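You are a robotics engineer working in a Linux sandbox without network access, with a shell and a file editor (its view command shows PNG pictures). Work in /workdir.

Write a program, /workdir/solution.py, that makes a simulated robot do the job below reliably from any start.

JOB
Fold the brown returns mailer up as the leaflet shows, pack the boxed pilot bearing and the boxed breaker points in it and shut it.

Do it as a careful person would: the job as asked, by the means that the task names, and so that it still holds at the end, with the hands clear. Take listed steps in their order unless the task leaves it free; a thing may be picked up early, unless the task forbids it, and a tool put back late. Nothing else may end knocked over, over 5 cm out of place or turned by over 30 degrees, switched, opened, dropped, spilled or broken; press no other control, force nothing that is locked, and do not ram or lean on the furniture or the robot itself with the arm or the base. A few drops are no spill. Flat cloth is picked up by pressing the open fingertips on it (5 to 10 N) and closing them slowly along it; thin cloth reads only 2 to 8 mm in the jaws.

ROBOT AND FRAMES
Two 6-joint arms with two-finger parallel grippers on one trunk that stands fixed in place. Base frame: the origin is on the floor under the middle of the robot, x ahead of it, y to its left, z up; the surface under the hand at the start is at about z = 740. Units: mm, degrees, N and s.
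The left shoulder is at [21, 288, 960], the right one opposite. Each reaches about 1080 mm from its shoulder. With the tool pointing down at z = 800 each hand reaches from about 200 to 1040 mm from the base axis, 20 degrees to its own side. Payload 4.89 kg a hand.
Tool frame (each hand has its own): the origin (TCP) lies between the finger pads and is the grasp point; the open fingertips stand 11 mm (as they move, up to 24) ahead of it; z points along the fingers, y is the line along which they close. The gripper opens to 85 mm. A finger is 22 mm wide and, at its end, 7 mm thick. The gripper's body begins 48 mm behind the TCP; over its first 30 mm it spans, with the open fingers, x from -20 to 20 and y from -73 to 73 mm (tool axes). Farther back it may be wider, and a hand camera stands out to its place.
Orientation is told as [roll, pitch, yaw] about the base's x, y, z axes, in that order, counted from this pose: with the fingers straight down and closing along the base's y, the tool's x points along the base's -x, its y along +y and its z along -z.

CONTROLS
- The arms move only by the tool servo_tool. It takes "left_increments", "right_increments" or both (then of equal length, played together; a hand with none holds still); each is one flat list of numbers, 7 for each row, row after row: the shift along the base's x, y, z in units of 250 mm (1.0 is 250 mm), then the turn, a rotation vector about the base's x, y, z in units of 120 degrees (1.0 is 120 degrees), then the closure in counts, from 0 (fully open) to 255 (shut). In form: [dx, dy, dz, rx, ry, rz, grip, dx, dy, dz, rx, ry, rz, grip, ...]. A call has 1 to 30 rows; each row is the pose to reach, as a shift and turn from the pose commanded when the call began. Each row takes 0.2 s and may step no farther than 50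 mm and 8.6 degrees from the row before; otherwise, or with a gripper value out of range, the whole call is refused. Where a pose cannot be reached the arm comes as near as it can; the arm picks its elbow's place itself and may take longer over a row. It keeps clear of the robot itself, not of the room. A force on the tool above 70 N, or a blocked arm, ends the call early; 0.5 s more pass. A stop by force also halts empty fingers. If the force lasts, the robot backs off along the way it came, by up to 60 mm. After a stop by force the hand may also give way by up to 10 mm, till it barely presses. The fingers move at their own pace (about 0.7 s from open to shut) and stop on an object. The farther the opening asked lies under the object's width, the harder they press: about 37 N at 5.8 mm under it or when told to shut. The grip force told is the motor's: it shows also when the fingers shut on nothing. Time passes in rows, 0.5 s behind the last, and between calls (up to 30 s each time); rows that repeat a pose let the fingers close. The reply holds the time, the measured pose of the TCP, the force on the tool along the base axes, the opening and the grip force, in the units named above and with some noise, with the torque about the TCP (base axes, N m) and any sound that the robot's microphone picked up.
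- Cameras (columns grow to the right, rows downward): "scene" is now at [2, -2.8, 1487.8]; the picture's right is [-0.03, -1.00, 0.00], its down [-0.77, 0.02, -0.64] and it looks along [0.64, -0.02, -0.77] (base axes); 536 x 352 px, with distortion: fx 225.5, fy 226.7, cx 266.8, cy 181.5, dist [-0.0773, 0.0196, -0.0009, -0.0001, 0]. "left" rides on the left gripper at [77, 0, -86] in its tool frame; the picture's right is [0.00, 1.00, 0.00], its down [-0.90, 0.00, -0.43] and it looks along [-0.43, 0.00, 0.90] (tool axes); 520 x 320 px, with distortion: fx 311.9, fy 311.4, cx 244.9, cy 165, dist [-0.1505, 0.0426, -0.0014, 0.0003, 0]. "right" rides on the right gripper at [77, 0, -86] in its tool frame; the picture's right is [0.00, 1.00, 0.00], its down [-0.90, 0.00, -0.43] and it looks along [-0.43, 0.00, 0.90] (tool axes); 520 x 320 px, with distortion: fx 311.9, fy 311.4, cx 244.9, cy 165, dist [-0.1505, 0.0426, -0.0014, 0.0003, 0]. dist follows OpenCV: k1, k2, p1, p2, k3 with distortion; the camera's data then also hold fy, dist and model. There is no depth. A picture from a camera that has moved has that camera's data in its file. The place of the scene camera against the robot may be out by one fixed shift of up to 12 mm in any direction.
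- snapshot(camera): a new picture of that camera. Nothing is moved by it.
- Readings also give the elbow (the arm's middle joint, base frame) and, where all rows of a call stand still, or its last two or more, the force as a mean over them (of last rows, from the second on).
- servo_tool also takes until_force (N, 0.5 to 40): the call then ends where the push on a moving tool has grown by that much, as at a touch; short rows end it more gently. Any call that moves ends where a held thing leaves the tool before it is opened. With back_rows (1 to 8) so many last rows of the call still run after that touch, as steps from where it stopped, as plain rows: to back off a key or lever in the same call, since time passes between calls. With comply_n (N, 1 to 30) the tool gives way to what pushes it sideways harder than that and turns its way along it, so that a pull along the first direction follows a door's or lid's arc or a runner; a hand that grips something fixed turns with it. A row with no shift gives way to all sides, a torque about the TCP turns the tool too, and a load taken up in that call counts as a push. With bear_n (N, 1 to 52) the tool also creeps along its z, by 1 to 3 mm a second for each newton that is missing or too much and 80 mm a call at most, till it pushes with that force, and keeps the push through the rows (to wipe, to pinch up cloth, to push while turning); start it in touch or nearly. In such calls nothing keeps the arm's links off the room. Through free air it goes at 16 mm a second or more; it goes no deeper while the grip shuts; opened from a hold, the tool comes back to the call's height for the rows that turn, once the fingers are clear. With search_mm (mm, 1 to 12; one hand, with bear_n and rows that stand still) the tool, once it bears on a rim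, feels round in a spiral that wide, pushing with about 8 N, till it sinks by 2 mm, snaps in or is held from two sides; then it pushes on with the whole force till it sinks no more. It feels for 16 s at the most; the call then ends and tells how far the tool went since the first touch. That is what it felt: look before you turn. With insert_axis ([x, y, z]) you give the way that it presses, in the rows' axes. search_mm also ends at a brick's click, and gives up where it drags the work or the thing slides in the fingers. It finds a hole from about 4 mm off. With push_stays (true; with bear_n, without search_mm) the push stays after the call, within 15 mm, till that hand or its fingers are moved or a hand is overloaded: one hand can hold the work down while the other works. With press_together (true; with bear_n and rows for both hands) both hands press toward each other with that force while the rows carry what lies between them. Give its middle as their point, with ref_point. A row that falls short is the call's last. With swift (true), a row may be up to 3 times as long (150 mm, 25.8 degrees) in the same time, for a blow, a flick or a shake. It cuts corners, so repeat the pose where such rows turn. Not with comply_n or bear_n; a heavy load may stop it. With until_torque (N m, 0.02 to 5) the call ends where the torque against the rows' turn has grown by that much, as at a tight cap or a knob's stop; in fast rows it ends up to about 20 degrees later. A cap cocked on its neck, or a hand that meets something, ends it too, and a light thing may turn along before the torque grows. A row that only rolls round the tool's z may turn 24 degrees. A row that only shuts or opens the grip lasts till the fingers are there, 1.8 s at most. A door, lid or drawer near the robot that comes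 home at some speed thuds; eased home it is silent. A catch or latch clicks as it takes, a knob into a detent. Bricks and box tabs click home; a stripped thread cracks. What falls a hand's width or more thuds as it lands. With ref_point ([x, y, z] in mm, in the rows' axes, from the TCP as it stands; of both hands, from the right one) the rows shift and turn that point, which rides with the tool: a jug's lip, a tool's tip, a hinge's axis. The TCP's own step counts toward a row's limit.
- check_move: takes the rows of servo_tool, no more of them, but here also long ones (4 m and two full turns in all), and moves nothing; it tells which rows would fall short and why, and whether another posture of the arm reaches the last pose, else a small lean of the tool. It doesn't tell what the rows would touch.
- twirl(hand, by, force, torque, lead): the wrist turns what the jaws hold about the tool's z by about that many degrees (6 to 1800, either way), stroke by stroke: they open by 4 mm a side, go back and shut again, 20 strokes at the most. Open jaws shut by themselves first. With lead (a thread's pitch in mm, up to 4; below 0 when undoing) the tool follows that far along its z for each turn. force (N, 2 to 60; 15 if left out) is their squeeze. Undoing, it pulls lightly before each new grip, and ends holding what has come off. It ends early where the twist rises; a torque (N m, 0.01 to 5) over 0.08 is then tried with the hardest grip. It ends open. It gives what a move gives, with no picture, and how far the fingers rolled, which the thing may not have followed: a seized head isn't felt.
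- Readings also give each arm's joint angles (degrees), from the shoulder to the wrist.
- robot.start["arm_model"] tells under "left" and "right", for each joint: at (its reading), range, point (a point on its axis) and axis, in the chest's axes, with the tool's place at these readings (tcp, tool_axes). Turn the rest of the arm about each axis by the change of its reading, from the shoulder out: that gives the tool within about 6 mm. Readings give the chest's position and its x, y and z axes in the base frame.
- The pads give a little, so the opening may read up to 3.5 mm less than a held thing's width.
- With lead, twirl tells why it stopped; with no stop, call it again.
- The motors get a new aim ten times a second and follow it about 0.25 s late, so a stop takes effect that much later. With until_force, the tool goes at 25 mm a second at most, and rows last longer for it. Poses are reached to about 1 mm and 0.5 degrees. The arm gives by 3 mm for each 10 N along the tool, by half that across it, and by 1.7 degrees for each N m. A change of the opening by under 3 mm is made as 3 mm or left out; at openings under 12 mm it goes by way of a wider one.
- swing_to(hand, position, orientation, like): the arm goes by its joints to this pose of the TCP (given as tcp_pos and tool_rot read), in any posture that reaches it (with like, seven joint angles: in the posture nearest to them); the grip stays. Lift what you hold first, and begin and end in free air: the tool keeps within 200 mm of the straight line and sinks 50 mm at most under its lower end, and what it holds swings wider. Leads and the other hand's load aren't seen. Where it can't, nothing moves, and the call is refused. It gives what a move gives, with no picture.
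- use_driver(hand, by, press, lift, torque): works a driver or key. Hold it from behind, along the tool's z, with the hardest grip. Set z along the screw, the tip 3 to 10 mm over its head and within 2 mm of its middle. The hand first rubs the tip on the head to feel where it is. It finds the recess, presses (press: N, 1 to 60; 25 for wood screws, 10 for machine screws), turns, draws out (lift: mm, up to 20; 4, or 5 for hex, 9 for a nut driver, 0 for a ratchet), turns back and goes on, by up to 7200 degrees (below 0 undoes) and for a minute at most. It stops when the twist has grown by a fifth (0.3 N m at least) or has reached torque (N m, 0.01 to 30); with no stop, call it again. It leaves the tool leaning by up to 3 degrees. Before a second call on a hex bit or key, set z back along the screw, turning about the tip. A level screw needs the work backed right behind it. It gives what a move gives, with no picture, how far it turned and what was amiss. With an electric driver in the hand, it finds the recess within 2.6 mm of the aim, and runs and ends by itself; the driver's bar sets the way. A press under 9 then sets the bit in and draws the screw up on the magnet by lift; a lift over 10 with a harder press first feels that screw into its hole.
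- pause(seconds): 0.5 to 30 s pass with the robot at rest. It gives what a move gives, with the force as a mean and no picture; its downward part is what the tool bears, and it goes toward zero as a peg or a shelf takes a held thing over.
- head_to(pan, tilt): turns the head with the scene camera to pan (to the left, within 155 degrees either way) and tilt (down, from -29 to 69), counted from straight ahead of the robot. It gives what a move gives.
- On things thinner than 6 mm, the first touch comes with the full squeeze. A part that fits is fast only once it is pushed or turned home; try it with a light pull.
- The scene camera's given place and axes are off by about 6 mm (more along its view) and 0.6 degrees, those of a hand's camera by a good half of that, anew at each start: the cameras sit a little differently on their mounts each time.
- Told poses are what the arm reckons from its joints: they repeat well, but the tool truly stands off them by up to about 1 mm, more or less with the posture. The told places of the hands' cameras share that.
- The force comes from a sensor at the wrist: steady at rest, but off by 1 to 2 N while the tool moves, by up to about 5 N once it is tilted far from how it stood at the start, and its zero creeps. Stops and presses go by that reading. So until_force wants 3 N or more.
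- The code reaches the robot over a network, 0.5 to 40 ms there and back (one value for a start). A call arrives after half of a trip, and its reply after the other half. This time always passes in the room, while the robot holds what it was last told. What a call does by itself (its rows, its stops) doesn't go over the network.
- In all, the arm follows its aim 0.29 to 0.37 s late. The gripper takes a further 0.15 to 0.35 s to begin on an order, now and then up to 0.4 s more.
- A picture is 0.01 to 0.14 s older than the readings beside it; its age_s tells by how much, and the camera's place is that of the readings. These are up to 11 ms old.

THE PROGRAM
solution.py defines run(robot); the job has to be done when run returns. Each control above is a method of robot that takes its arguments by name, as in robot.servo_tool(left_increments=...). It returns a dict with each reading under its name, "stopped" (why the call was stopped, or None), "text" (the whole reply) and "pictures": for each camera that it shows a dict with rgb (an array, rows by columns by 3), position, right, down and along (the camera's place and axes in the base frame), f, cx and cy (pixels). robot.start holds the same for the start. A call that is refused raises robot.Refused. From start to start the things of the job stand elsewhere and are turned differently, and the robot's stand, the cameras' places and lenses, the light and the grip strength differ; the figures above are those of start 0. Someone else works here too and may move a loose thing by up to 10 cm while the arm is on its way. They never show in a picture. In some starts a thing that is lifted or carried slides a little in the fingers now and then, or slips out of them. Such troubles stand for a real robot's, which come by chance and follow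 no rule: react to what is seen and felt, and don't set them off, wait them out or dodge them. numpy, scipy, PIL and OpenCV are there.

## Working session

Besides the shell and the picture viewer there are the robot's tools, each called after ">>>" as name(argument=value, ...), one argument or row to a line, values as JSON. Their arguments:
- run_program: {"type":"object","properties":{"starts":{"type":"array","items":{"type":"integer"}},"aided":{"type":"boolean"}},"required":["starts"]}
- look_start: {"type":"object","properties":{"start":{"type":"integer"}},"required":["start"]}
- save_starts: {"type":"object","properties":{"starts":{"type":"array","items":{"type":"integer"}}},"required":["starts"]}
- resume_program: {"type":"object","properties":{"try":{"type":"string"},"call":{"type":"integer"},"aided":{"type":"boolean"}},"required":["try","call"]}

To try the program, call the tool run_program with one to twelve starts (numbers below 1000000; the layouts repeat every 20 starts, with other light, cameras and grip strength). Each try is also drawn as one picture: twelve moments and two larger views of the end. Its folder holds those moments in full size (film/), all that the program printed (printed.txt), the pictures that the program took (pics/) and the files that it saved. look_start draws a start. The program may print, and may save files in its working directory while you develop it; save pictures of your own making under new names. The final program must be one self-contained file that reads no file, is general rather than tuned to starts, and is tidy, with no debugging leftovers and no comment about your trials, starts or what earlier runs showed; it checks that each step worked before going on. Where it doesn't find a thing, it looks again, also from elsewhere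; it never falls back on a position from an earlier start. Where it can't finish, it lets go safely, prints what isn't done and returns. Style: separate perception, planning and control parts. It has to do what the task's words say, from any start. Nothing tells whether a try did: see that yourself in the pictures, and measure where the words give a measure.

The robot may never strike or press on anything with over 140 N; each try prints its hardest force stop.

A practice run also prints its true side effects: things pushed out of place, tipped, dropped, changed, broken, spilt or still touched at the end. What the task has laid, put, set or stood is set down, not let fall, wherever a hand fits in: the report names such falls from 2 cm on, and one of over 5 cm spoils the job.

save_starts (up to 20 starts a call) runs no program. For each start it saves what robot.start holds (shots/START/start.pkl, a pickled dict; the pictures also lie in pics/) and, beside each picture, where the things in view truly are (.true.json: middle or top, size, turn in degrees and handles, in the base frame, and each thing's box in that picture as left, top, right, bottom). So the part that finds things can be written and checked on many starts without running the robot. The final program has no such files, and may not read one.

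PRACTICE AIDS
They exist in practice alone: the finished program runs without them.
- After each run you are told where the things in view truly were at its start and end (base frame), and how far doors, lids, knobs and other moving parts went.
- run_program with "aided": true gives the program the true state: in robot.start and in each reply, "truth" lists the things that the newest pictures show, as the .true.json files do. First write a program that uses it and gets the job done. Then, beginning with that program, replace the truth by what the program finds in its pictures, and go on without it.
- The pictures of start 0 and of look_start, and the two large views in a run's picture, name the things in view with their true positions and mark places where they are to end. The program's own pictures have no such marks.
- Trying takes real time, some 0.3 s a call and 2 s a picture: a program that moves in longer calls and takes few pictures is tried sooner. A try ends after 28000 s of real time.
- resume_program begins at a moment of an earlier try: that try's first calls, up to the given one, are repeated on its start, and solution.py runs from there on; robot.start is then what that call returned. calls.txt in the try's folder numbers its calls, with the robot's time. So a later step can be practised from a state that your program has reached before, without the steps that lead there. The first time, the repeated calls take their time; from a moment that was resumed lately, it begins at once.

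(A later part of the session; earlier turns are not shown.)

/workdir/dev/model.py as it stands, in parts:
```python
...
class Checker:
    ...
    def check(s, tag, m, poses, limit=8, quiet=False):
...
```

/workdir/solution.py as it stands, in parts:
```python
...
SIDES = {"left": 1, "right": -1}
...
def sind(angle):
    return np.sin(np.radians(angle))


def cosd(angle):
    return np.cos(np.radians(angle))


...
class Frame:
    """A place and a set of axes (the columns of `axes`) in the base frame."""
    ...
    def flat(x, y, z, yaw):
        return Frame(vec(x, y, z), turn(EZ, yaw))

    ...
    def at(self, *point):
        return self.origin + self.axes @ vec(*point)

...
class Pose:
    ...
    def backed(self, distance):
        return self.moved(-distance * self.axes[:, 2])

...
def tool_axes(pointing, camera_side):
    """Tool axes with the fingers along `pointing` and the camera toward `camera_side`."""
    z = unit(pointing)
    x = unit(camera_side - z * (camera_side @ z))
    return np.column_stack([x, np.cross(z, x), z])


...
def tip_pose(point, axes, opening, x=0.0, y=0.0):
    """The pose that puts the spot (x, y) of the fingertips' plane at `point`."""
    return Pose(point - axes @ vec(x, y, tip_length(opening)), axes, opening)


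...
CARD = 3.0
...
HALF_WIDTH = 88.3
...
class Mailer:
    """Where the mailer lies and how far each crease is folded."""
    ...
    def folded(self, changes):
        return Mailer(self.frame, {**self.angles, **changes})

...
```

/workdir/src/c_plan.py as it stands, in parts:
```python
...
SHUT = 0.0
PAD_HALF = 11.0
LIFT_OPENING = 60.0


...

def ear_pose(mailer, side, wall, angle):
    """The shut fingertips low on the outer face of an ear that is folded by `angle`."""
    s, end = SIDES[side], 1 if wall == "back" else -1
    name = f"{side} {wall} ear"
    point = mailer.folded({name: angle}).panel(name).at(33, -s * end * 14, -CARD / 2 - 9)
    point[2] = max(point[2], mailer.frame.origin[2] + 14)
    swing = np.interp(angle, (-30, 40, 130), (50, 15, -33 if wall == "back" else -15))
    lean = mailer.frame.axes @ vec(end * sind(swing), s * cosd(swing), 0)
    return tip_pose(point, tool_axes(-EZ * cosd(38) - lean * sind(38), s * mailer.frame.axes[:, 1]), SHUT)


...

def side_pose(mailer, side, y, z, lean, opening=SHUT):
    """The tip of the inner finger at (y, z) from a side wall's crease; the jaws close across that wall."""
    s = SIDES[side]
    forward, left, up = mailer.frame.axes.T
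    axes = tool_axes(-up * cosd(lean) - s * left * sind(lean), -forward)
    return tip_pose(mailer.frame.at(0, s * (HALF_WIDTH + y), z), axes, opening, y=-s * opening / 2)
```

```bash
cd /workdir; python3 - <<'E'
p='src/c_plan.py'; t=open(p).read()
i=t.index("def ear_pose"); j=t.index("def side_pose")
t=t[:i]+'''def side_axes(mailer, side, lean, swing=0.0):
    """The hand leaning out to one side and swung toward the lid, its camera toward the front."""
    forward, left, up = mailer.frame.axes.T
    away = SIDES[side] * left * cosd(swing) + forward * sind(swing)
    return tool_axes(-up * cosd(lean) - away * sind(lean), -forward)


def touch_pose(point, normal, axes):
    """The shut fingertips, in line with `point`, just touching a face that looks along `normal`."""
    reach = PAD_HALF * abs(axes[:, 0] @ normal) + PAD_THICK * abs(axes[:, 1] @ normal)
    return tip_pose(point + reach * normal, axes, SHUT)


def ear_pose(mailer, side, wall, angle):
    """The shut fingertips low on the outer face of an ear that is folded by `angle`."""
    end = 1 if wall == "back" else -1
    name = f"{side} {wall} ear"
    panel = mailer.folded({name: angle}).panel(name)
    point = panel.at(32, -SIDES[side] * end * 12, -CARD / 2)
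    point[2] = max(point[2], mailer.frame.origin[2] + 13)
    lean = np.interp(angle, (40, 130), (55, 40))
    swing = end * np.interp(angle, (-40, 30, 130), (30, 5, -24))
    return touch_pose(point, -panel.axes[:, 2], side_axes(mailer, side, lean, swing))


def ear_push(mailer, side, wall):
    """Poses that come down behind an ear, fold it nearly flat and leave it."""
    push = [ear_pose(mailer, side, wall, a) for a in np.linspace(-48 if wall == "back" else -20, 172, 18)]
    leave = [ear_pose(mailer, side, wall, a) for a in np.linspace(150, 62, 5)]
    return [push[0].backed(60)] + push, leave + [leave[-1].backed(60)]


def wall_nudge(mailer, side):
    """Poses that set the back wall upright from behind."""
    axes = side_axes(mailer, side, 60, 30)

    def pose(angle):
        panel = mailer.folded({"back": angle}).panel("back")
        return touch_pose(panel.at(42, SIDES[side] * 68, -CARD / 2), -panel.axes[:, 2], axes)

    return [pose(55).backed(70), pose(55), pose(97), pose(75), pose(75).backed(70)]


'''+t[j:]
t=t.replace("""    forward, left, up = mailer.frame.axes.T
    axes = tool_axes(-up * cosd(lean) - s * left * sind(lean), -forward)
    return tip_pose(mailer.frame.at(0, s * (HALF_WIDTH + y), z), axes, opening""","""    axes = side_axes(mailer, side, lean)
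    return tip_pose(mailer.frame.at(0, s * (HALF_WIDTH + y), z), axes, opening""")
t=t.replace("PAD_HALF = 11.0\n","PAD_HALF = 11.0\nPAD_THICK = 7.0\n")
open(p,'w').write(t)
E
cat > dev/c3.py <<'E'
from model import *
from c_plan import *
m = Mailer(Frame.flat(540, 0, 740, 0), {'front': 80, 'back': 90}); C = Checker(); ims=[]
for wall in ('back', 'front'):
    for a in (-48 if wall=='back' else -20, 0, 20, 40, 60, 75, 90, 110, 130, 172):
        mm = m.folded({'left %s ear' % wall: max(a, -25)})
        C.check('%s %d' % (wall, a), mm, {'left': ear_pose(m, 'left', wall, a)}, 12)
    m = m.folded({'left %s ear' % wall: 88})
for p in wall_nudge(m, 'left'): C.check('nudge', m, {'left': p}, 12)
E
cd dev; python3 c3.py | sed 's/pad\/L[a-z]*ear=[0-9]*//'
```

```text
back -48 l q=[0, 48, 87, 100, 45, -27] pad/table=5  link/table=7 link/Lbackear=11
back 0 l q=[-4, 42, 104, 120, 39, -23] pad/table=6  pad/Louter=6 link/table=8 link/Lbackear=4 link/Louter=9
back 20 l q=[-5, 40, 111, 133, 37, -18] pad/table=7  pad/Louter=5 link/table=8 link/Lbackear=5 link/Louter=6
back 40 l q=[-5, 40, 118, 147, 36, -12] pad/table=8  pad/Louter=5 link/table=9 link/Lbackear=5 link/Louter=6 link/Linner=10
back 60 l q=[-4, 39, 123, 162, 38, -2] pad/table=8  pad/Louter=5 link/table=9 link/Lbackear=4 link/Louter=6
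back 75 l q=[-2, 39, 126, 171, 41, 4] pad/table=7  pad/Louter=4 link/table=10 link/Lbackear=4 link/Louter=7
back 90 l q=[1, 38, 127, 179, 45, 10] pad/table=7 pad/floor=9  pad/Louter=4 link/table=10 link/Lbackear=3 link/Louter=7
back 110 l q=[4, 38, 128, 186, 51, 16] pad/table=7 pad/floor=4  pad/Louter=5 link/table=10 link/floor=8 link/Lbackear=3 link/Louter=7
back 130 l q=[7, 38, 128, 189, 57, 20] pad/table=7 pad/floor=4  pad/Louter=12 link/table=11 link/floor=8 link/Lbackear=4 link/Louter=9
back 172 l q=[9, 39, 124, 188, 58, 22] pad/table=7 pad/floor=4 pad/back=5  link/table=11 link/floor=8 link/back=7 link/lid=10 link/Lbackear=5 link/Lwing=10
front -20 l q=[-5, 48, 146, 219, 39, 16] pad/table=3  link/table=5 link/Lfrontear=2
front 0 l q=[-7, 43, 144, 199, 36, 6] pad/table=4  pad/Louter=6 link/table=6 link/Lfrontear=3 link/Louter=10
front 20 l q=[-7, 38, 140, 180, 35, -3] pad/table=6  pad/Louter=5 link/table=8 link/Lfrontear=4 link/Louter=6
front 40 l q=[-7, 36, 134, 163, 35, -9] pad/table=9  pad/Louter=6 link/table=10 link/Lfrontear=4 link/Louter=7 link/Linner=11
front 60 l q=[-4, 34, 129, 153, 39, -10] pad/table=11  pad/Louter=8 link/Lfrontear=4 link/Louter=10
front 75 l q=[-2, 33, 125, 147, 42, -10]  pad/Louter=9 link/Lfrontear=3 link/Louter=11
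front 90 l q=[1, 33, 121, 142, 45, -8]  pad/Louter=10 link/Lfrontear=3
front 110 l q=[3, 33, 117, 137, 48, -7] pad/floor=10  pad/Louter=10 link/Lfrontear=3 link/Lbackear=9
front 130 l q=[6, 33, 114, 132, 52, -4] pad/floor=9  pad/Lbackear=9 link/Lfrontear=4 link/Lbackear=3 body/Lwing=6
front 172 l q=[8, 33, 115, 135, 52, -1] pad/table=9 pad/floor=6 pad/front=3  link/floor=10 link/front=8 link/Lfrontear=5
nudge l q=[-3, 49, 78, 84, 43, -36]
nudge l q=[2, 50, 84, 94, 40, -31]
nudge l q=[2, 45, 90, 96, 40, -31] pad/back=0 pad/lid=5  pad/Lwing=5 link/back=0 link/lid=4 link/Lbackear=3 link/Lwing=5
nudge l q=[2, 48, 86, 94, 40, -31]
nudge l q=[-3, 47, 80, 84, 43, -36]
```

```bash
cd /workdir; ls; wc -l src/*.py dev/*.py
```

```text
dev
pics
runs
shots
solution.py
src
start0
  214 src/a_geom.py
  121 src/c_plan.py
  116 src/d_control.py
   13 dev/build.py
    7 dev/c1.py
    9 dev/c2.py
    9 dev/c3.py
   13 dev/c4.py
   32 dev/devlib.py
   24 dev/e1.py
   37 dev/e2.py
   13 dev/e3.py
   27 dev/e4.py
   57 dev/lib0.py
   24 dev/lib1.py
  109 dev/model.py
   29 dev/vis.py
  854 total
```

```bash
cd /workdir; cat src/a_geom.py src/c_plan.py src/d_control.py
```

```text
"""Folds the returns mailer, packs the two boxed parts into it and shuts it."""
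import re
from dataclasses import dataclass, field, replace

import cv2
import numpy as np
from scipy import ndimage
from scipy.optimize import least_squares
from scipy.spatial.transform import Rotation

# ======================================================================================
# Geometry (mm and degrees)
# ======================================================================================


def vec(*values):
    return np.array(values, float)


EX, EY, EZ = vec(1, 0, 0), vec(0, 1, 0), vec(0, 0, 1)
TOOL_DOWN = np.diag([-1.0, 1.0, -1.0])
SIDES = {"left": 1, "right": -1}
OTHER = {"left": "right", "right": "left"}


def unit(v):
    return v / np.linalg.norm(v)


def sind(angle):
    return np.sin(np.radians(angle))


def cosd(angle):
    return np.cos(np.radians(angle))


def wrap(angle, period=360.0):
    return (angle + period / 2) % period - period / 2


def turn(axis, angle):
    return Rotation.from_rotvec(unit(np.asarray(axis, float)) * np.radians(angle)).as_matrix()


def ramp(value, start, end):
    """0 up to `start`, 1 from `end` on, linear between."""
    return float(np.clip((value - start) / (end - start), 0.0, 1.0))


def sweep(start, end, step):
    """Values from just after `start` up to `end`, at most `step` apart."""
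    count = max(1, int(np.ceil(abs(end - start) / step)))
    return np.linspace(start, end, count + 1)[1:]


@dataclass(frozen=True)
class Frame:
    """A place and a set of axes (the columns of `axes`) in the base frame."""

    origin: np.ndarray
    axes: np.ndarray

    @staticmethod
    def flat(x, y, z, yaw):
        return Frame(vec(x, y, z), turn(EZ, yaw))

    @property
    def yaw(self):
        return float(np.degrees(np.arctan2(self.axes[1, 0], self.axes[0, 0])))

    def at(self, *point):
        return self.origin + self.axes @ vec(*point)

    def place(self, points):
        return self.origin + np.asarray(points, float) @ self.axes.T

    def local(self, points):
        return (np.asarray(points, float) - self.origin) @ self.axes

    def child(self, origin, axes):
        return Frame(self.place(origin), self.axes @ axes)


@dataclass(frozen=True)
class Pose:
    """A tool pose with the opening of the jaws."""

    position: np.ndarray
    axes: np.ndarray
    opening: float

    def moved(self, shift):
        return replace(self, position=self.position + shift)

    def backed(self, distance):
        return self.moved(-distance * self.axes[:, 2])

    def opened(self, opening):
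        return replace(self, opening=opening)


def tool_axes(pointing, camera_side):
    """Tool axes with the fingers along `pointing` and the camera toward `camera_side`."""
    z = unit(pointing)
    x = unit(camera_side - z * (camera_side @ z))
    return np.column_stack([x, np.cross(z, x), z])


def tip_length(opening):
    """How far the fingertips stand ahead of the TCP: the fingers swing on links."""
    return float(np.sqrt(57.5**2 - (opening / 2 - 5.7) ** 2) - 33.1)


def tip_pose(point, axes, opening, x=0.0, y=0.0):
    """The pose that puts the spot (x, y) of the fingertips' plane at `point`."""
    return Pose(point - axes @ vec(x, y, tip_length(opening)), axes, opening)


# --------------------------------------------------------------------------------------
# The mailer as a tree of hinged panels.  Mailer frame: origin on the table under the
# middle of the floor, X toward the lid, Y to the left.  Panel frame: origin on its
# crease, x from the crease to the free edge, z out of the face that ends up inside.
# --------------------------------------------------------------------------------------

CARD = 3.0
HALF_DEPTH = 51.5
HALF_WIDTH = 88.3
WALL = 63.0
WALL_HALF = 84.9
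WALL_TOP = 6.8
INNER_WALL = 60.0
EAR = 45.0
LID = 99.1
LID_HALF = 77.0
WING = 52.5
TUCK = 56.7


@dataclass(frozen=True)
class Panel:
    parent: str
    hinge: tuple
    heading: float
    outline: np.ndarray


def both_halves(half):
    """The outline whose half at y >= 0 is given, from the crease outward."""
    half = np.array(half, float)
    return np.vstack([half * [1, -1], half[::-1]])


def rounded(centre, radius, start, end, count=5):
    return [(centre[0] + radius * cosd(a), centre[1] + radius * sind(a)) for a in np.linspace(start, end, count)]


def build_panels():
    def flipped(points, sign):
        points = np.array(points, float) * [1, -sign]
        return points if sign < 0 else points[::-1]

    ear = [(0, 1.8), (41, 1.8), (EAR, 5.8), (EAR, 45), (21, 59), (0, 60.5)]
    wing = [(0, 1.8), (8, 2.8), (17, 6.3), (26, 12.3), (35, 20.3), (44, 31.3), (52, 43.3), (WING, 72.3), (0, 90.8)]
    notch = rounded((WALL, 0), 10, 90, 170)
    tuck = [(0, 72)] + rounded((TUCK - 20, 52), 20, 90, 0)
    panels = {
        "floor": Panel("", (0, 0), 0, both_halves([(-HALF_DEPTH, HALF_WIDTH), (HALF_DEPTH, HALF_WIDTH)])),
        "front": Panel("floor", (-HALF_DEPTH, 0), 180, both_halves([(0, WALL_HALF), (WALL, WALL_HALF)] + notch)),
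        "back": Panel("floor", (HALF_DEPTH, 0), 0, both_halves([(0, WALL_HALF), (WALL, WALL_HALF)])),
        "lid": Panel("back", (WALL, 0), 0, both_halves([(0, LID_HALF), (LID, LID_HALF)])),
        "tuck": Panel("lid", (LID, 0), 0, both_halves(tuck)),
    }
    for side, s in SIDES.items():
        panels[side + " front ear"] = Panel("front", (0, -s * WALL_HALF), -s * 90, flipped(ear, -s))
        panels[side + " back ear"] = Panel("back", (0, s * WALL_HALF), s * 90, flipped(ear, s))
        panels[side + " wing"] = Panel("lid", (0, s * LID_HALF), s * 90, flipped(wing, s))
        panels[side + " outer"] = Panel(
            "floor", (0, s * HALF_WIDTH), s * 90, both_halves([(0, HALF_DEPTH), (WALL, HALF_DEPTH)])
        )
        panels[side + " top"] = Panel(side + " outer", (WALL, 0), 0, both_halves([(0, 47.5), (WALL_TOP, 47.5)]))
        panels[side + " inner"] = Panel(side + " top", (WALL_TOP, 0), 0, both_halves([(0, 47.3), (INNER_WALL, 44.5)]))
    return panels


PANELS = build_panels()


@dataclass(frozen=True)
class Mailer:
    """Where the mailer lies and how far each crease is folded."""

    frame: Frame
    angles: dict = field(default_factory=dict)

    def angle(self, name):
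        return self.angles.get(name, 0.0)

    def folded(self, changes):
        return Mailer(self.frame, {**self.angles, **changes})

    def panel(self, name):
        part = PANELS[name]
        if not part.parent:
            return self.frame.child(vec(0, 0, CARD / 2), np.eye(3))
        c, s = cosd(part.heading), sind(part.heading)
        ca, sa = cosd(self.angle(name)), sind(self.angle(name))
        axes = np.array([[c * ca, -s, -c * sa], [s * ca, c, -s * sa], [sa, 0.0, ca]])
        return self.panel(part.parent).child(vec(*part.hinge, 0), axes)


def rest_angle(folded_to):
    """Where a crease comes to rest after it has been folded so far."""
    return max(0.0, 0.6 * (folded_to - 15.0))
from a_geom import *  # dev
# ======================================================================================
# Planning: tool paths from the mailer's geometry
# ======================================================================================

SHUT = 0.0
PAD_HALF = 11.0
PAD_THICK = 7.0
LIFT_OPENING = 60.0


def grip_pose(panel, point, slant, opening, camera_side):
    """Jaws astride a panel with the fingertips at `point` of it (once they are shut).

    The fingers come from the panel's free edge, slanted toward its +y by `slant`;
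    the camera lies on the side of the panel's y that `camera_side` (+1 or -1) gives.
    """
    outward = panel.axes @ vec(cosd(slant), sind(slant), 0)
    across = panel.axes @ vec(-sind(slant), cosd(slant), 0)
    axes = tool_axes(-outward, camera_side * across)
    return tip_pose(panel.at(*point, 0), axes, SHUT).opened(opening)


def edge_pose(mailer, name, point, angle, camera_side):
    """The far pad of the open jaws against the edge of a flap that is raised by `angle`."""
    outward, along, up = mailer.folded({name: 0.0}).panel(name).axes.T
    lean = 4.0 + 0.5 * angle
    axes = tool_axes(-up * cosd(lean) - outward * sind(lean), camera_side * along)
    far = np.sign(axes[:, 1] @ outward) * LIFT_OPENING / 2
    return tip_pose(mailer.folded({name: angle}).panel(name).at(*point, -CARD / 2), axes, LIFT_OPENING, y=far)


@dataclass(frozen=True)
class EdgeLift:
    """Raising a flat flap by the friction of one pad on its edge."""

    beside: Pose
    bite: list
    lift: list
    release: list


def edge_lift(mailer, name, length, along, camera_side, top, bite):
    def pose(radius, angle):
        return edge_pose(mailer, name, (radius, along), angle, camera_side)

    rest = rest_angle(top)
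    return EdgeLift(
        beside=pose(length + 9, 0).moved(-1.0 * EZ),
        bite=[pose(length - bite, 0).moved(-0.5 * EZ)],
        lift=[pose(length - bite, angle) for angle in sweep(0, top, 5)],
        release=[pose(length - bite * ramp(a, rest, top), a) for a in sweep(top, rest, 8)] + [pose(length + 8, rest)],
    )


def pin_pose(mailer, hand, point):
    """Open fingers on the flat card, one behind the other, the hand leaning to its own side."""
    away = SIDES[hand] * mailer.frame.axes[:, 1]
    axes = tool_axes(-EZ * cosd(22) - away * sind(22), away)
    return tip_pose(mailer.frame.at(*point, CARD), axes, 85.0, x=PAD_HALF)


def front_grip(mailer, hand, angle, opening=SHUT, slant=25.0):
    s = SIDES[hand]
    return grip_pose(mailer.folded({"front": angle}).panel("front"), (36, -s * 32), -s * slant, opening, -s)


def back_ear_grip(mailer, hand, wall, ear, opening=SHUT):
    s = SIDES[hand]
    panel = mailer.folded({"back": wall, hand + " back ear": ear}).panel(hand + " back ear")
    return grip_pose(panel, (22, -s * 32), -s * 52, opening, s)


def side_axes(mailer, side, lean, swing=0.0):
    """The hand leaning out to one side and swung toward the lid, its camera toward the front."""
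    forward, left, up = mailer.frame.axes.T
    away = SIDES[side] * left * cosd(swing) + forward * sind(swing)
    return tool_axes(-up * cosd(lean) - away * sind(lean), -forward)


def touch_pose(point, normal, axes):
    """The shut fingertips, in line with `point`, just touching a face that looks along `normal`."""
    reach = PAD_HALF * abs(axes[:, 0] @ normal) + PAD_THICK * abs(axes[:, 1] @ normal)
    return tip_pose(point + reach * normal, axes, SHUT)


def ear_pose(mailer, side, wall, angle):
    """The shut fingertips low on the outer face of an ear that is folded by `angle`."""
    end = 1 if wall == "back" else -1
    name = f"{side} {wall} ear"
    panel = mailer.folded({name: angle}).panel(name)
    point = panel.at(32, -SIDES[side] * end * 12, -CARD / 2)
    point[2] = max(point[2], mailer.frame.origin[2] + 13)
    lean = np.interp(angle, (40, 130), (55, 40))
    swing = end * np.interp(angle, (-40, 30, 130), (30, 5, -24))
    return touch_pose(point, -panel.axes[:, 2], side_axes(mailer, side, lean, swing))


def ear_push(mailer, side, wall):
    """Poses that come down behind an ear, fold it nearly flat and leave it."""
    push = [ear_pose(mailer, side, wall, a) for a in np.linspace(-48 if wall == "back" else -20, 172, 18)]
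    leave = [ear_pose(mailer, side, wall, a) for a in np.linspace(150, 62, 5)]
    return [push[0].backed(60)] + push, leave + [leave[-1].backed(60)]


def wall_nudge(mailer, side):
    """Poses that set the back wall upright from behind."""
    axes = side_axes(mailer, side, 60, 30)

    def pose(angle):
        panel = mailer.folded({"back": angle}).panel("back")
        return touch_pose(panel.at(42, SIDES[side] * 68, -CARD / 2), -panel.axes[:, 2], axes)

    return [pose(55).backed(70), pose(55), pose(97), pose(75), pose(75).backed(70)]


def side_pose(mailer, side, y, z, lean, opening=SHUT):
    """The tip of the inner finger at (y, z) from a side wall's crease; the jaws close across that wall."""
    s = SIDES[side]
    axes = side_axes(mailer, side, lean)
    return tip_pose(mailer.frame.at(0, s * (HALF_WIDTH + y), z), axes, opening, y=-s * opening / 2)
from a_geom import *  # dev
# ======================================================================================
# Control: the two hands
# ======================================================================================


class Trouble(Exception):
    """A step did not go as planned."""


def blend(a, b, share):
    rotation = Rotation.from_matrix(b.axes @ a.axes.T).as_rotvec()
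    return Pose(
        a.position + (b.position - a.position) * share,
        Rotation.from_rotvec(rotation * share).as_matrix() @ a.axes,
        a.opening + (b.opening - a.opening) * share,
    )


def turn_between(a, b):
    return float(np.degrees(Rotation.from_matrix(b.axes @ a.axes.T).magnitude()))


class Hands:
    """Plays tool paths.  `pose` is where each hand is meant to be, `aim` what the robot was last told."""

    ROWS_PER_CALL = 30

    def __init__(self, robot):
        self.robot = robot
        self.reading = robot.start
        self.pose = {hand: self.measured(hand) for hand in SIDES}
        self.aim = dict(self.pose)

    def measured(self, hand):
        axes = Rotation.from_euler("xyz", self.reading[hand + "_tool_rot"], degrees=True).as_matrix() @ TOOL_DOWN
        return Pose(vec(*self.reading[hand + "_tcp_pos"]), axes, min(85.0, self.width(hand)))

    def width(self, hand):
        return float(self.reading[hand + "_grip_width"])

    def force(self, hand):
        return vec(*self.reading[hand + "_wrist_force"])

    def torque(self, hand):
        return vec(*self.reading[hand + "_torque"])

    def move(self, paths, step=45.0, twist=8.0, settle=0, **options):
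        """Take each hand through its poses, in step with the other; False if a touch ended the move."""
        rows = self._rows(paths, step, twist)
        rows += rows[-1:] * settle
        interruptions = 0
        while rows:
            batch = rows[: self.ROWS_PER_CALL]
            stopped = self._play(batch, options)
            if not stopped:
                rows = rows[len(batch) :]
            elif "left the tool" in stopped and interruptions < 4:
                # Flaps that spring about between the jaws count as lost; real losses show in the checks.
                interruptions += 1
                done = int(re.search(r"row (\d+)", stopped).group(1)) - 1
                rest = rows[max(done, 0) :]
                rows = self._rows({hand: [row[hand] for row in rest] for hand in paths}, step, twist)
            elif "until_force" in options:
                return False
            else:
                raise Trouble(f"a move was cut short ({stopped})")
        return True

    def _rows(self, paths, step, twist):
        rows, last = [], {hand: self.pose[hand] for hand in paths}
        for index in range(max(len(path) for path in paths.values())):
            goal = {hand: path[min(index, len(path) - 1)] for hand, path in paths.items()}
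            need = max(
                max(np.linalg.norm(goal[h].position - last[h].position) / step, turn_between(last[h], goal[h]) / twist)
                for h in paths
            )
            count = max(1, int(np.ceil(need)))
            rows += [{h: blend(last[h], goal[h], (k + 1) / count) for h in paths} for k in range(count)]
            last = goal
        return rows

    def _play(self, rows, options):
        moving = list(rows[0])
        held = {hand: self.pose[hand] for hand in SIDES if hand not in moving and self.aim[hand] is not self.pose[hand]}
        rows = [{**held, **row} for row in rows]
        increments = {hand + "_increments": self._increments(hand, [row[hand] for row in rows]) for hand in rows[0]}
        self.reading = self.robot.servo_tool(**increments, **options)
        self.pose.update(rows[-1])
        self.aim.update(rows[-1])
        stopped = self.reading["stopped"]
        astray = [h for h in moving if np.linalg.norm(self.measured(h).position - self.pose[h].position) > 20]
        if stopped or astray or "short" in self.reading["text"]: log("  !!", stopped, astray, [l for l in self.reading["text"].split("\n") if "short" in l])  # dev
        for hand in SIDES if stopped else astray:
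            self.aim[hand] = self.measured(hand).opened(self.pose[hand].opening)
            if hand in moving:
                self.pose[hand] = self.aim[hand]
        return stopped or ("pose not reached" if astray else None)

    def _increments(self, hand, poses):
        start, numbers = self.aim[hand], []
        for pose in poses:
            rotation = Rotation.from_matrix(pose.axes @ start.axes.T).as_rotvec(degrees=True)
            closure = int(round(np.clip(255 * (1 - pose.opening / 85.0), 0, 255)))
            numbers += [*map(float, (pose.position - start.position) / 250), *map(float, rotation / 120), closure]
        return numbers

    def go(self, hand, *poses, **options):
        return self.move({hand: list(poses)}, **options)

    def jaws(self, opening, *hands):
        self.move({hand: [self.pose[hand].opened(opening)] for hand in hands}, settle=1)

    def touch(self, hand, shift, force=4.0):
        """Shift the hand until it meets something; True if it did."""
        return not self.go(hand, self.pose[hand].moved(shift), step=3.0, until_force=force)
```

```bash
cd /workdir; cat dev/devlib.py dev/e2.py dev/e4.py dev/build.py
```

```text
def log(*a):
    with open('log.txt', 'a') as f: print(*a, file=f)
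TN = {'inner wall': 'inner', 'wall top': 'top', 'outer wall': 'outer', 'lid wing': 'wing', 'front wall': 'front', 'back wall': 'back', 'tuck flap': 'tuck', 'brown returns mailer ': ''}
TRUE = {}
def absorb(r):
    for t in r.get('truth') or []:
        n = t['name']
        if 'now' in t:
            for a, b in TN.items(): n = n.replace(a, b)
            TRUE[n] = t['now']
        elif 'centre' in t: TRUE['@' + n] = t
    return {n for n in []}
def true_mailer(H):
    absorb(H.reading); t = TRUE['@brown returns mailer']
    return Mailer(Frame.flat(t['centre'][0], t['centre'][1], 740, t['yaw'] + 90), {k: v for k, v in TRUE.items() if k[0] != '@'})
def sh(n): return n.replace('left ', 'L').replace('right ', 'R').replace('front ear', 'fe').replace('back ear', 'be')
def st(H, tag, r=None):
    r = r or H.reading; old = dict(TRUE); TRUE.clear(); absorb(r); now = dict(TRUE); TRUE.update({**old, **now})
    t = now.get('@brown returns mailer'); L = H.reading
    a = ' '.join('%s=%.0f' % (sh(k), v) for k, v in sorted(now.items()) if k[0] != '@' and abs(v) > 1)
    snd = [l for l in L['text'].split('\n') if any(w in l.lower() for w in ('sound', 'click', 'heard', 'thud'))]
    log('%-14s t=%.0f' % (tag, L['time_s']), *['%s F%s w%.1f' % (h[0], np.round(L[h + '_wrist_force']).astype(int).tolist(), L[h + '_grip_width']) for h in ('left', 'right')], a, '|', t and (np.array(t['centre']).astype(int).tolist(), t['yaw'] + 90, t['tilt']), snd or '')
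def snap(H, cam='scene'):
    r = H.robot.snapshot(camera=cam); absorb(r); return r
def tip(H, h, m):
    p = H.measured(h); w = H.width(h)
    log('    tips', *[m.frame.local(p.position + p.axes @ vec(0, y, tip_length(w))).round(1) for y in (-w / 2, w / 2)], 'err', (p.position - H.pose[h].position).round(1), round(turn_between(p, H.pose[h]), 1))
def resumed(robot, **openings):
    H = Hands(robot)
    for h in SIDES:
        H.pose[h] = H.aim[h] = H.pose[h].opened(openings.get(h, 0 if H.width(h) < 4 else H.width(h)))
    return H
def run(robot):
    H = Hands(robot); m = true_mailer(H)
    pin = pin_pose(m, 'left', (5, 20))
    E = edge_lift(m, 'front', WALL, 30, 1, 80, 8)
    H.move({'left': [pin.moved(120 * EZ), pin.moved(8 * EZ)], 'right': [E.beside.moved(100 * EZ), E.beside.moved(20 * EZ)]})
    H.move({'left': [pin.moved(-15 * EZ)], 'right': [E.beside]}, step=8, settle=2); st(H, 'press'); tip(H, 'right', m)
    H.go('right', *E.bite, step=5, settle=2); st(H, 'bite')
    H.go('right', *E.lift, step=9); st(H, 'lifted')
    H.go('right', *E.release, step=12); st(H, 'released')
    g = front_grip(m, 'right', 46, 40)
    away = Pose(vec(560, 330, 950), pin.axes, 85)
    H.move({'left': [pin.moved(30 * EZ), away], 'right': [H.pose['right'].backed(8), g.backed(45)]}); st(H, 'pre')
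    H.go('right', g, step=12); H.jaws(SHUT, 'right'); st(H, 'grip')
    if H.width('right') < 1: return
    H.go('right', *[front_grip(m, 'right', a) for a in sweep(46, 80, 7)]); st(H, 'up')
    m = Mailer(Frame.flat(520, -50, 740, 0))
    H.go('right', front_grip(m, 'right', 80), step=12, twist=4); st(H, 'carried')
    m = m.folded({'front': 80})
    E = edge_lift(m, 'left back ear', EAR, -25, 1, 75, 7)
    H.go('left', E.beside.moved(100 * EZ), E.beside.moved(20 * EZ)); H.go('left', E.beside, step=8, settle=2); st(H, 'beside'); tip(H, 'left', m)
    H.go('left', *E.bite, step=5, settle=2); st(H, 'bite')
    H.go('left', *E.lift, step=9); st(H, 'lifted')
    H.go('left', *E.release, step=12); st(H, 'released')
    g = back_ear_grip(m, 'left', 0, 52, 40)
    H.go('left', H.pose['left'].backed(15), g.backed(45)); st(H, 'pre')
    H.go('left', g.backed(15), back_ear_grip(m, 'left', 0, 56, 26).backed(6), back_ear_grip(m, 'left', 0, 60, 10), step=8); H.jaws(SHUT, 'left'); st(H, 'grip')
    if H.width('left') < 1: return
    H.go('left', *[back_ear_grip(m, 'left', a, 60 * (1 - ramp(a, 10, 90))) for a in sweep(0, 96, 6)]); st(H, 'wall up')
    H.go('right', front_grip(m, 'right', 60)); H.go('right', H.pose['right'].opened(30), H.pose['right'].opened(30).backed(60), Pose(vec(480, -380, 930), H.pose['right'].axes, 30)); st(H, 'let go')
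    nat = lambda a: -np.interp(a, (135, 143.5, 148.5, 155, 160, 170), (0, 13, 24, 34, 41, 56))
    H.go('left', *[back_ear_grip(m, 'left', a, nat(a)) for a in sweep(96, 140, 5)], settle=1); st(H, 'over')
    for a in (146, 150, 154, 158, 162, 166):
        H.go('left', *[back_ear_grip(m, 'left', b, nat(b)) for b in (a - 2, a)], settle=1); st(H, 'over %d' % a); log('    ', H.torque('left'))
        if np.linalg.norm(H.force('left')) > 22: break
    snap(H)
    H.go('left', *[back_ear_grip(m, 'left', b, nat(b)) for b in sweep(a, 92, 5)]); st(H, 'back')
    H.jaws(30, 'left'); H.go('left', H.pose['left'].backed(60)); st(H, 'free')
def run(robot):
    H = resumed(robot); m = Mailer(Frame.flat(519, -51, 740, 0), {'front': 75, 'back': 88})
    g = front_grip(m, 'right', 55, 54)
    H.move({'left': [H.pose['left'].moved(vec(0, 60, 80))], 'right': [g.backed(35).moved(30 * EZ), g.backed(35)]})
    H.go('right', g, step=15); H.jaws(SHUT, 'right'); H.go('right', *[front_grip(m, 'right', a) for a in sweep(55, 75, 7)]); st(H, 'grip')
    for wall in ('back', 'front'):
        push, leave = ear_push(m, 'left', wall)
        H.go('left', push[0].moved(vec(0, 40, 40)), push[0]); H.go('left', *push[1:11], step=15); st(H, wall + ' half')
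        H.go('left', *push[11:], step=12); st(H, wall + ' pushed')
        H.go('left', *leave, step=25); st(H, wall + ' left')
    edge = m.frame.at(0, -HALF_WIDTH, 0); Q = turn(m.frame.axes[:, 0], 10)
    up = Mailer(Frame(edge + Q @ (m.frame.origin - edge), Q @ m.frame.axes))
    S = lambda *a: side_pose(m, 'left', *a)
    H.move({'right': [front_grip(up, 'right', 60)], 'left': [S(170, 80, 50), S(150, 9, 50)]}, step=30); st(H, 'raised')
    H.go('left', S(112, 9, 50), step=15); st(H, 'under')
    arc = lambda a: S(112 * cosd(a) + 8 * sind(a), 1.5 + 112 * sind(a) - 8 * cosd(a), np.interp(a, (20, 90), (50, 25)))
    H.move({'right': [front_grip(m, 'right', 80)], 'left': [arc(25)]}, step=10); st(H, 'down')
    H.move({'right': [front_grip(m, 'right', 90)], 'left': [arc(a) for a in sweep(25, 90, 7)]}); st(H, 'arc90')
    def over(a, r=38): return S(-3 - r * sind(a) + 8 * cosd(a), 64.5 + r * cosd(a) + 8 * sind(a), np.interp(a, (0, 75), (25, 0)))
    H.go('left', *[over(a) for a in sweep(0, 75, 10)]); st(H, 'over')
    H.go('left', *[S(-36, 80, 0, w) for w in sweep(0, 66, 8)], settle=2); st(H, 'opened')
    H.go('left', S(-36, 76, 10, 66), S(-36, 70, 20, 60), S(-36, 66, 20, 50), step=4, twist=4, settle=1); st(H, 'tilt')
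    H.go('left', S(-36, 50, 12, 44), step=4); st(H, 'd50')
    H.go('left', S(-34, 32, 0, 38), step=4); st(H, 'd30')
    for w in (28, 20, 14, 10, 4):
        H.go('left', S(2.5 - max(w, 10), 32, 0, max(w, 10)).opened(w), settle=2); st(H, 'w%d' % w)
    H.go('left', S(-18, 32, 0, 30), settle=3); st(H, 'open'); snap(H, 'left')
import sys, glob, re
# usage: build.py EXPERIMENT.py | build.py final | build.py dev
mode = sys.argv[1]; out = []
parts = sorted(glob.glob('/workdir/src/*.py'))
for f in parts:
    t = ''.join(l for l in open(f) if not re.match(r'from [a-z]_\w+ import', l))
    if mode == 'final': t = ''.join(l for l in t.splitlines(True) if not l.rstrip().endswith('# dev'))
    out.append(t.strip('\n') + '\n')
if mode != 'final':
    out.append(open('/workdir/dev/devlib.py').read())
    if mode != 'dev': out.append(open(mode).read())
open('/workdir/solution.py', 'w').write('\n\n'.join(out))
compile(open('/workdir/solution.py').read(), 'solution.py', 'exec')
```

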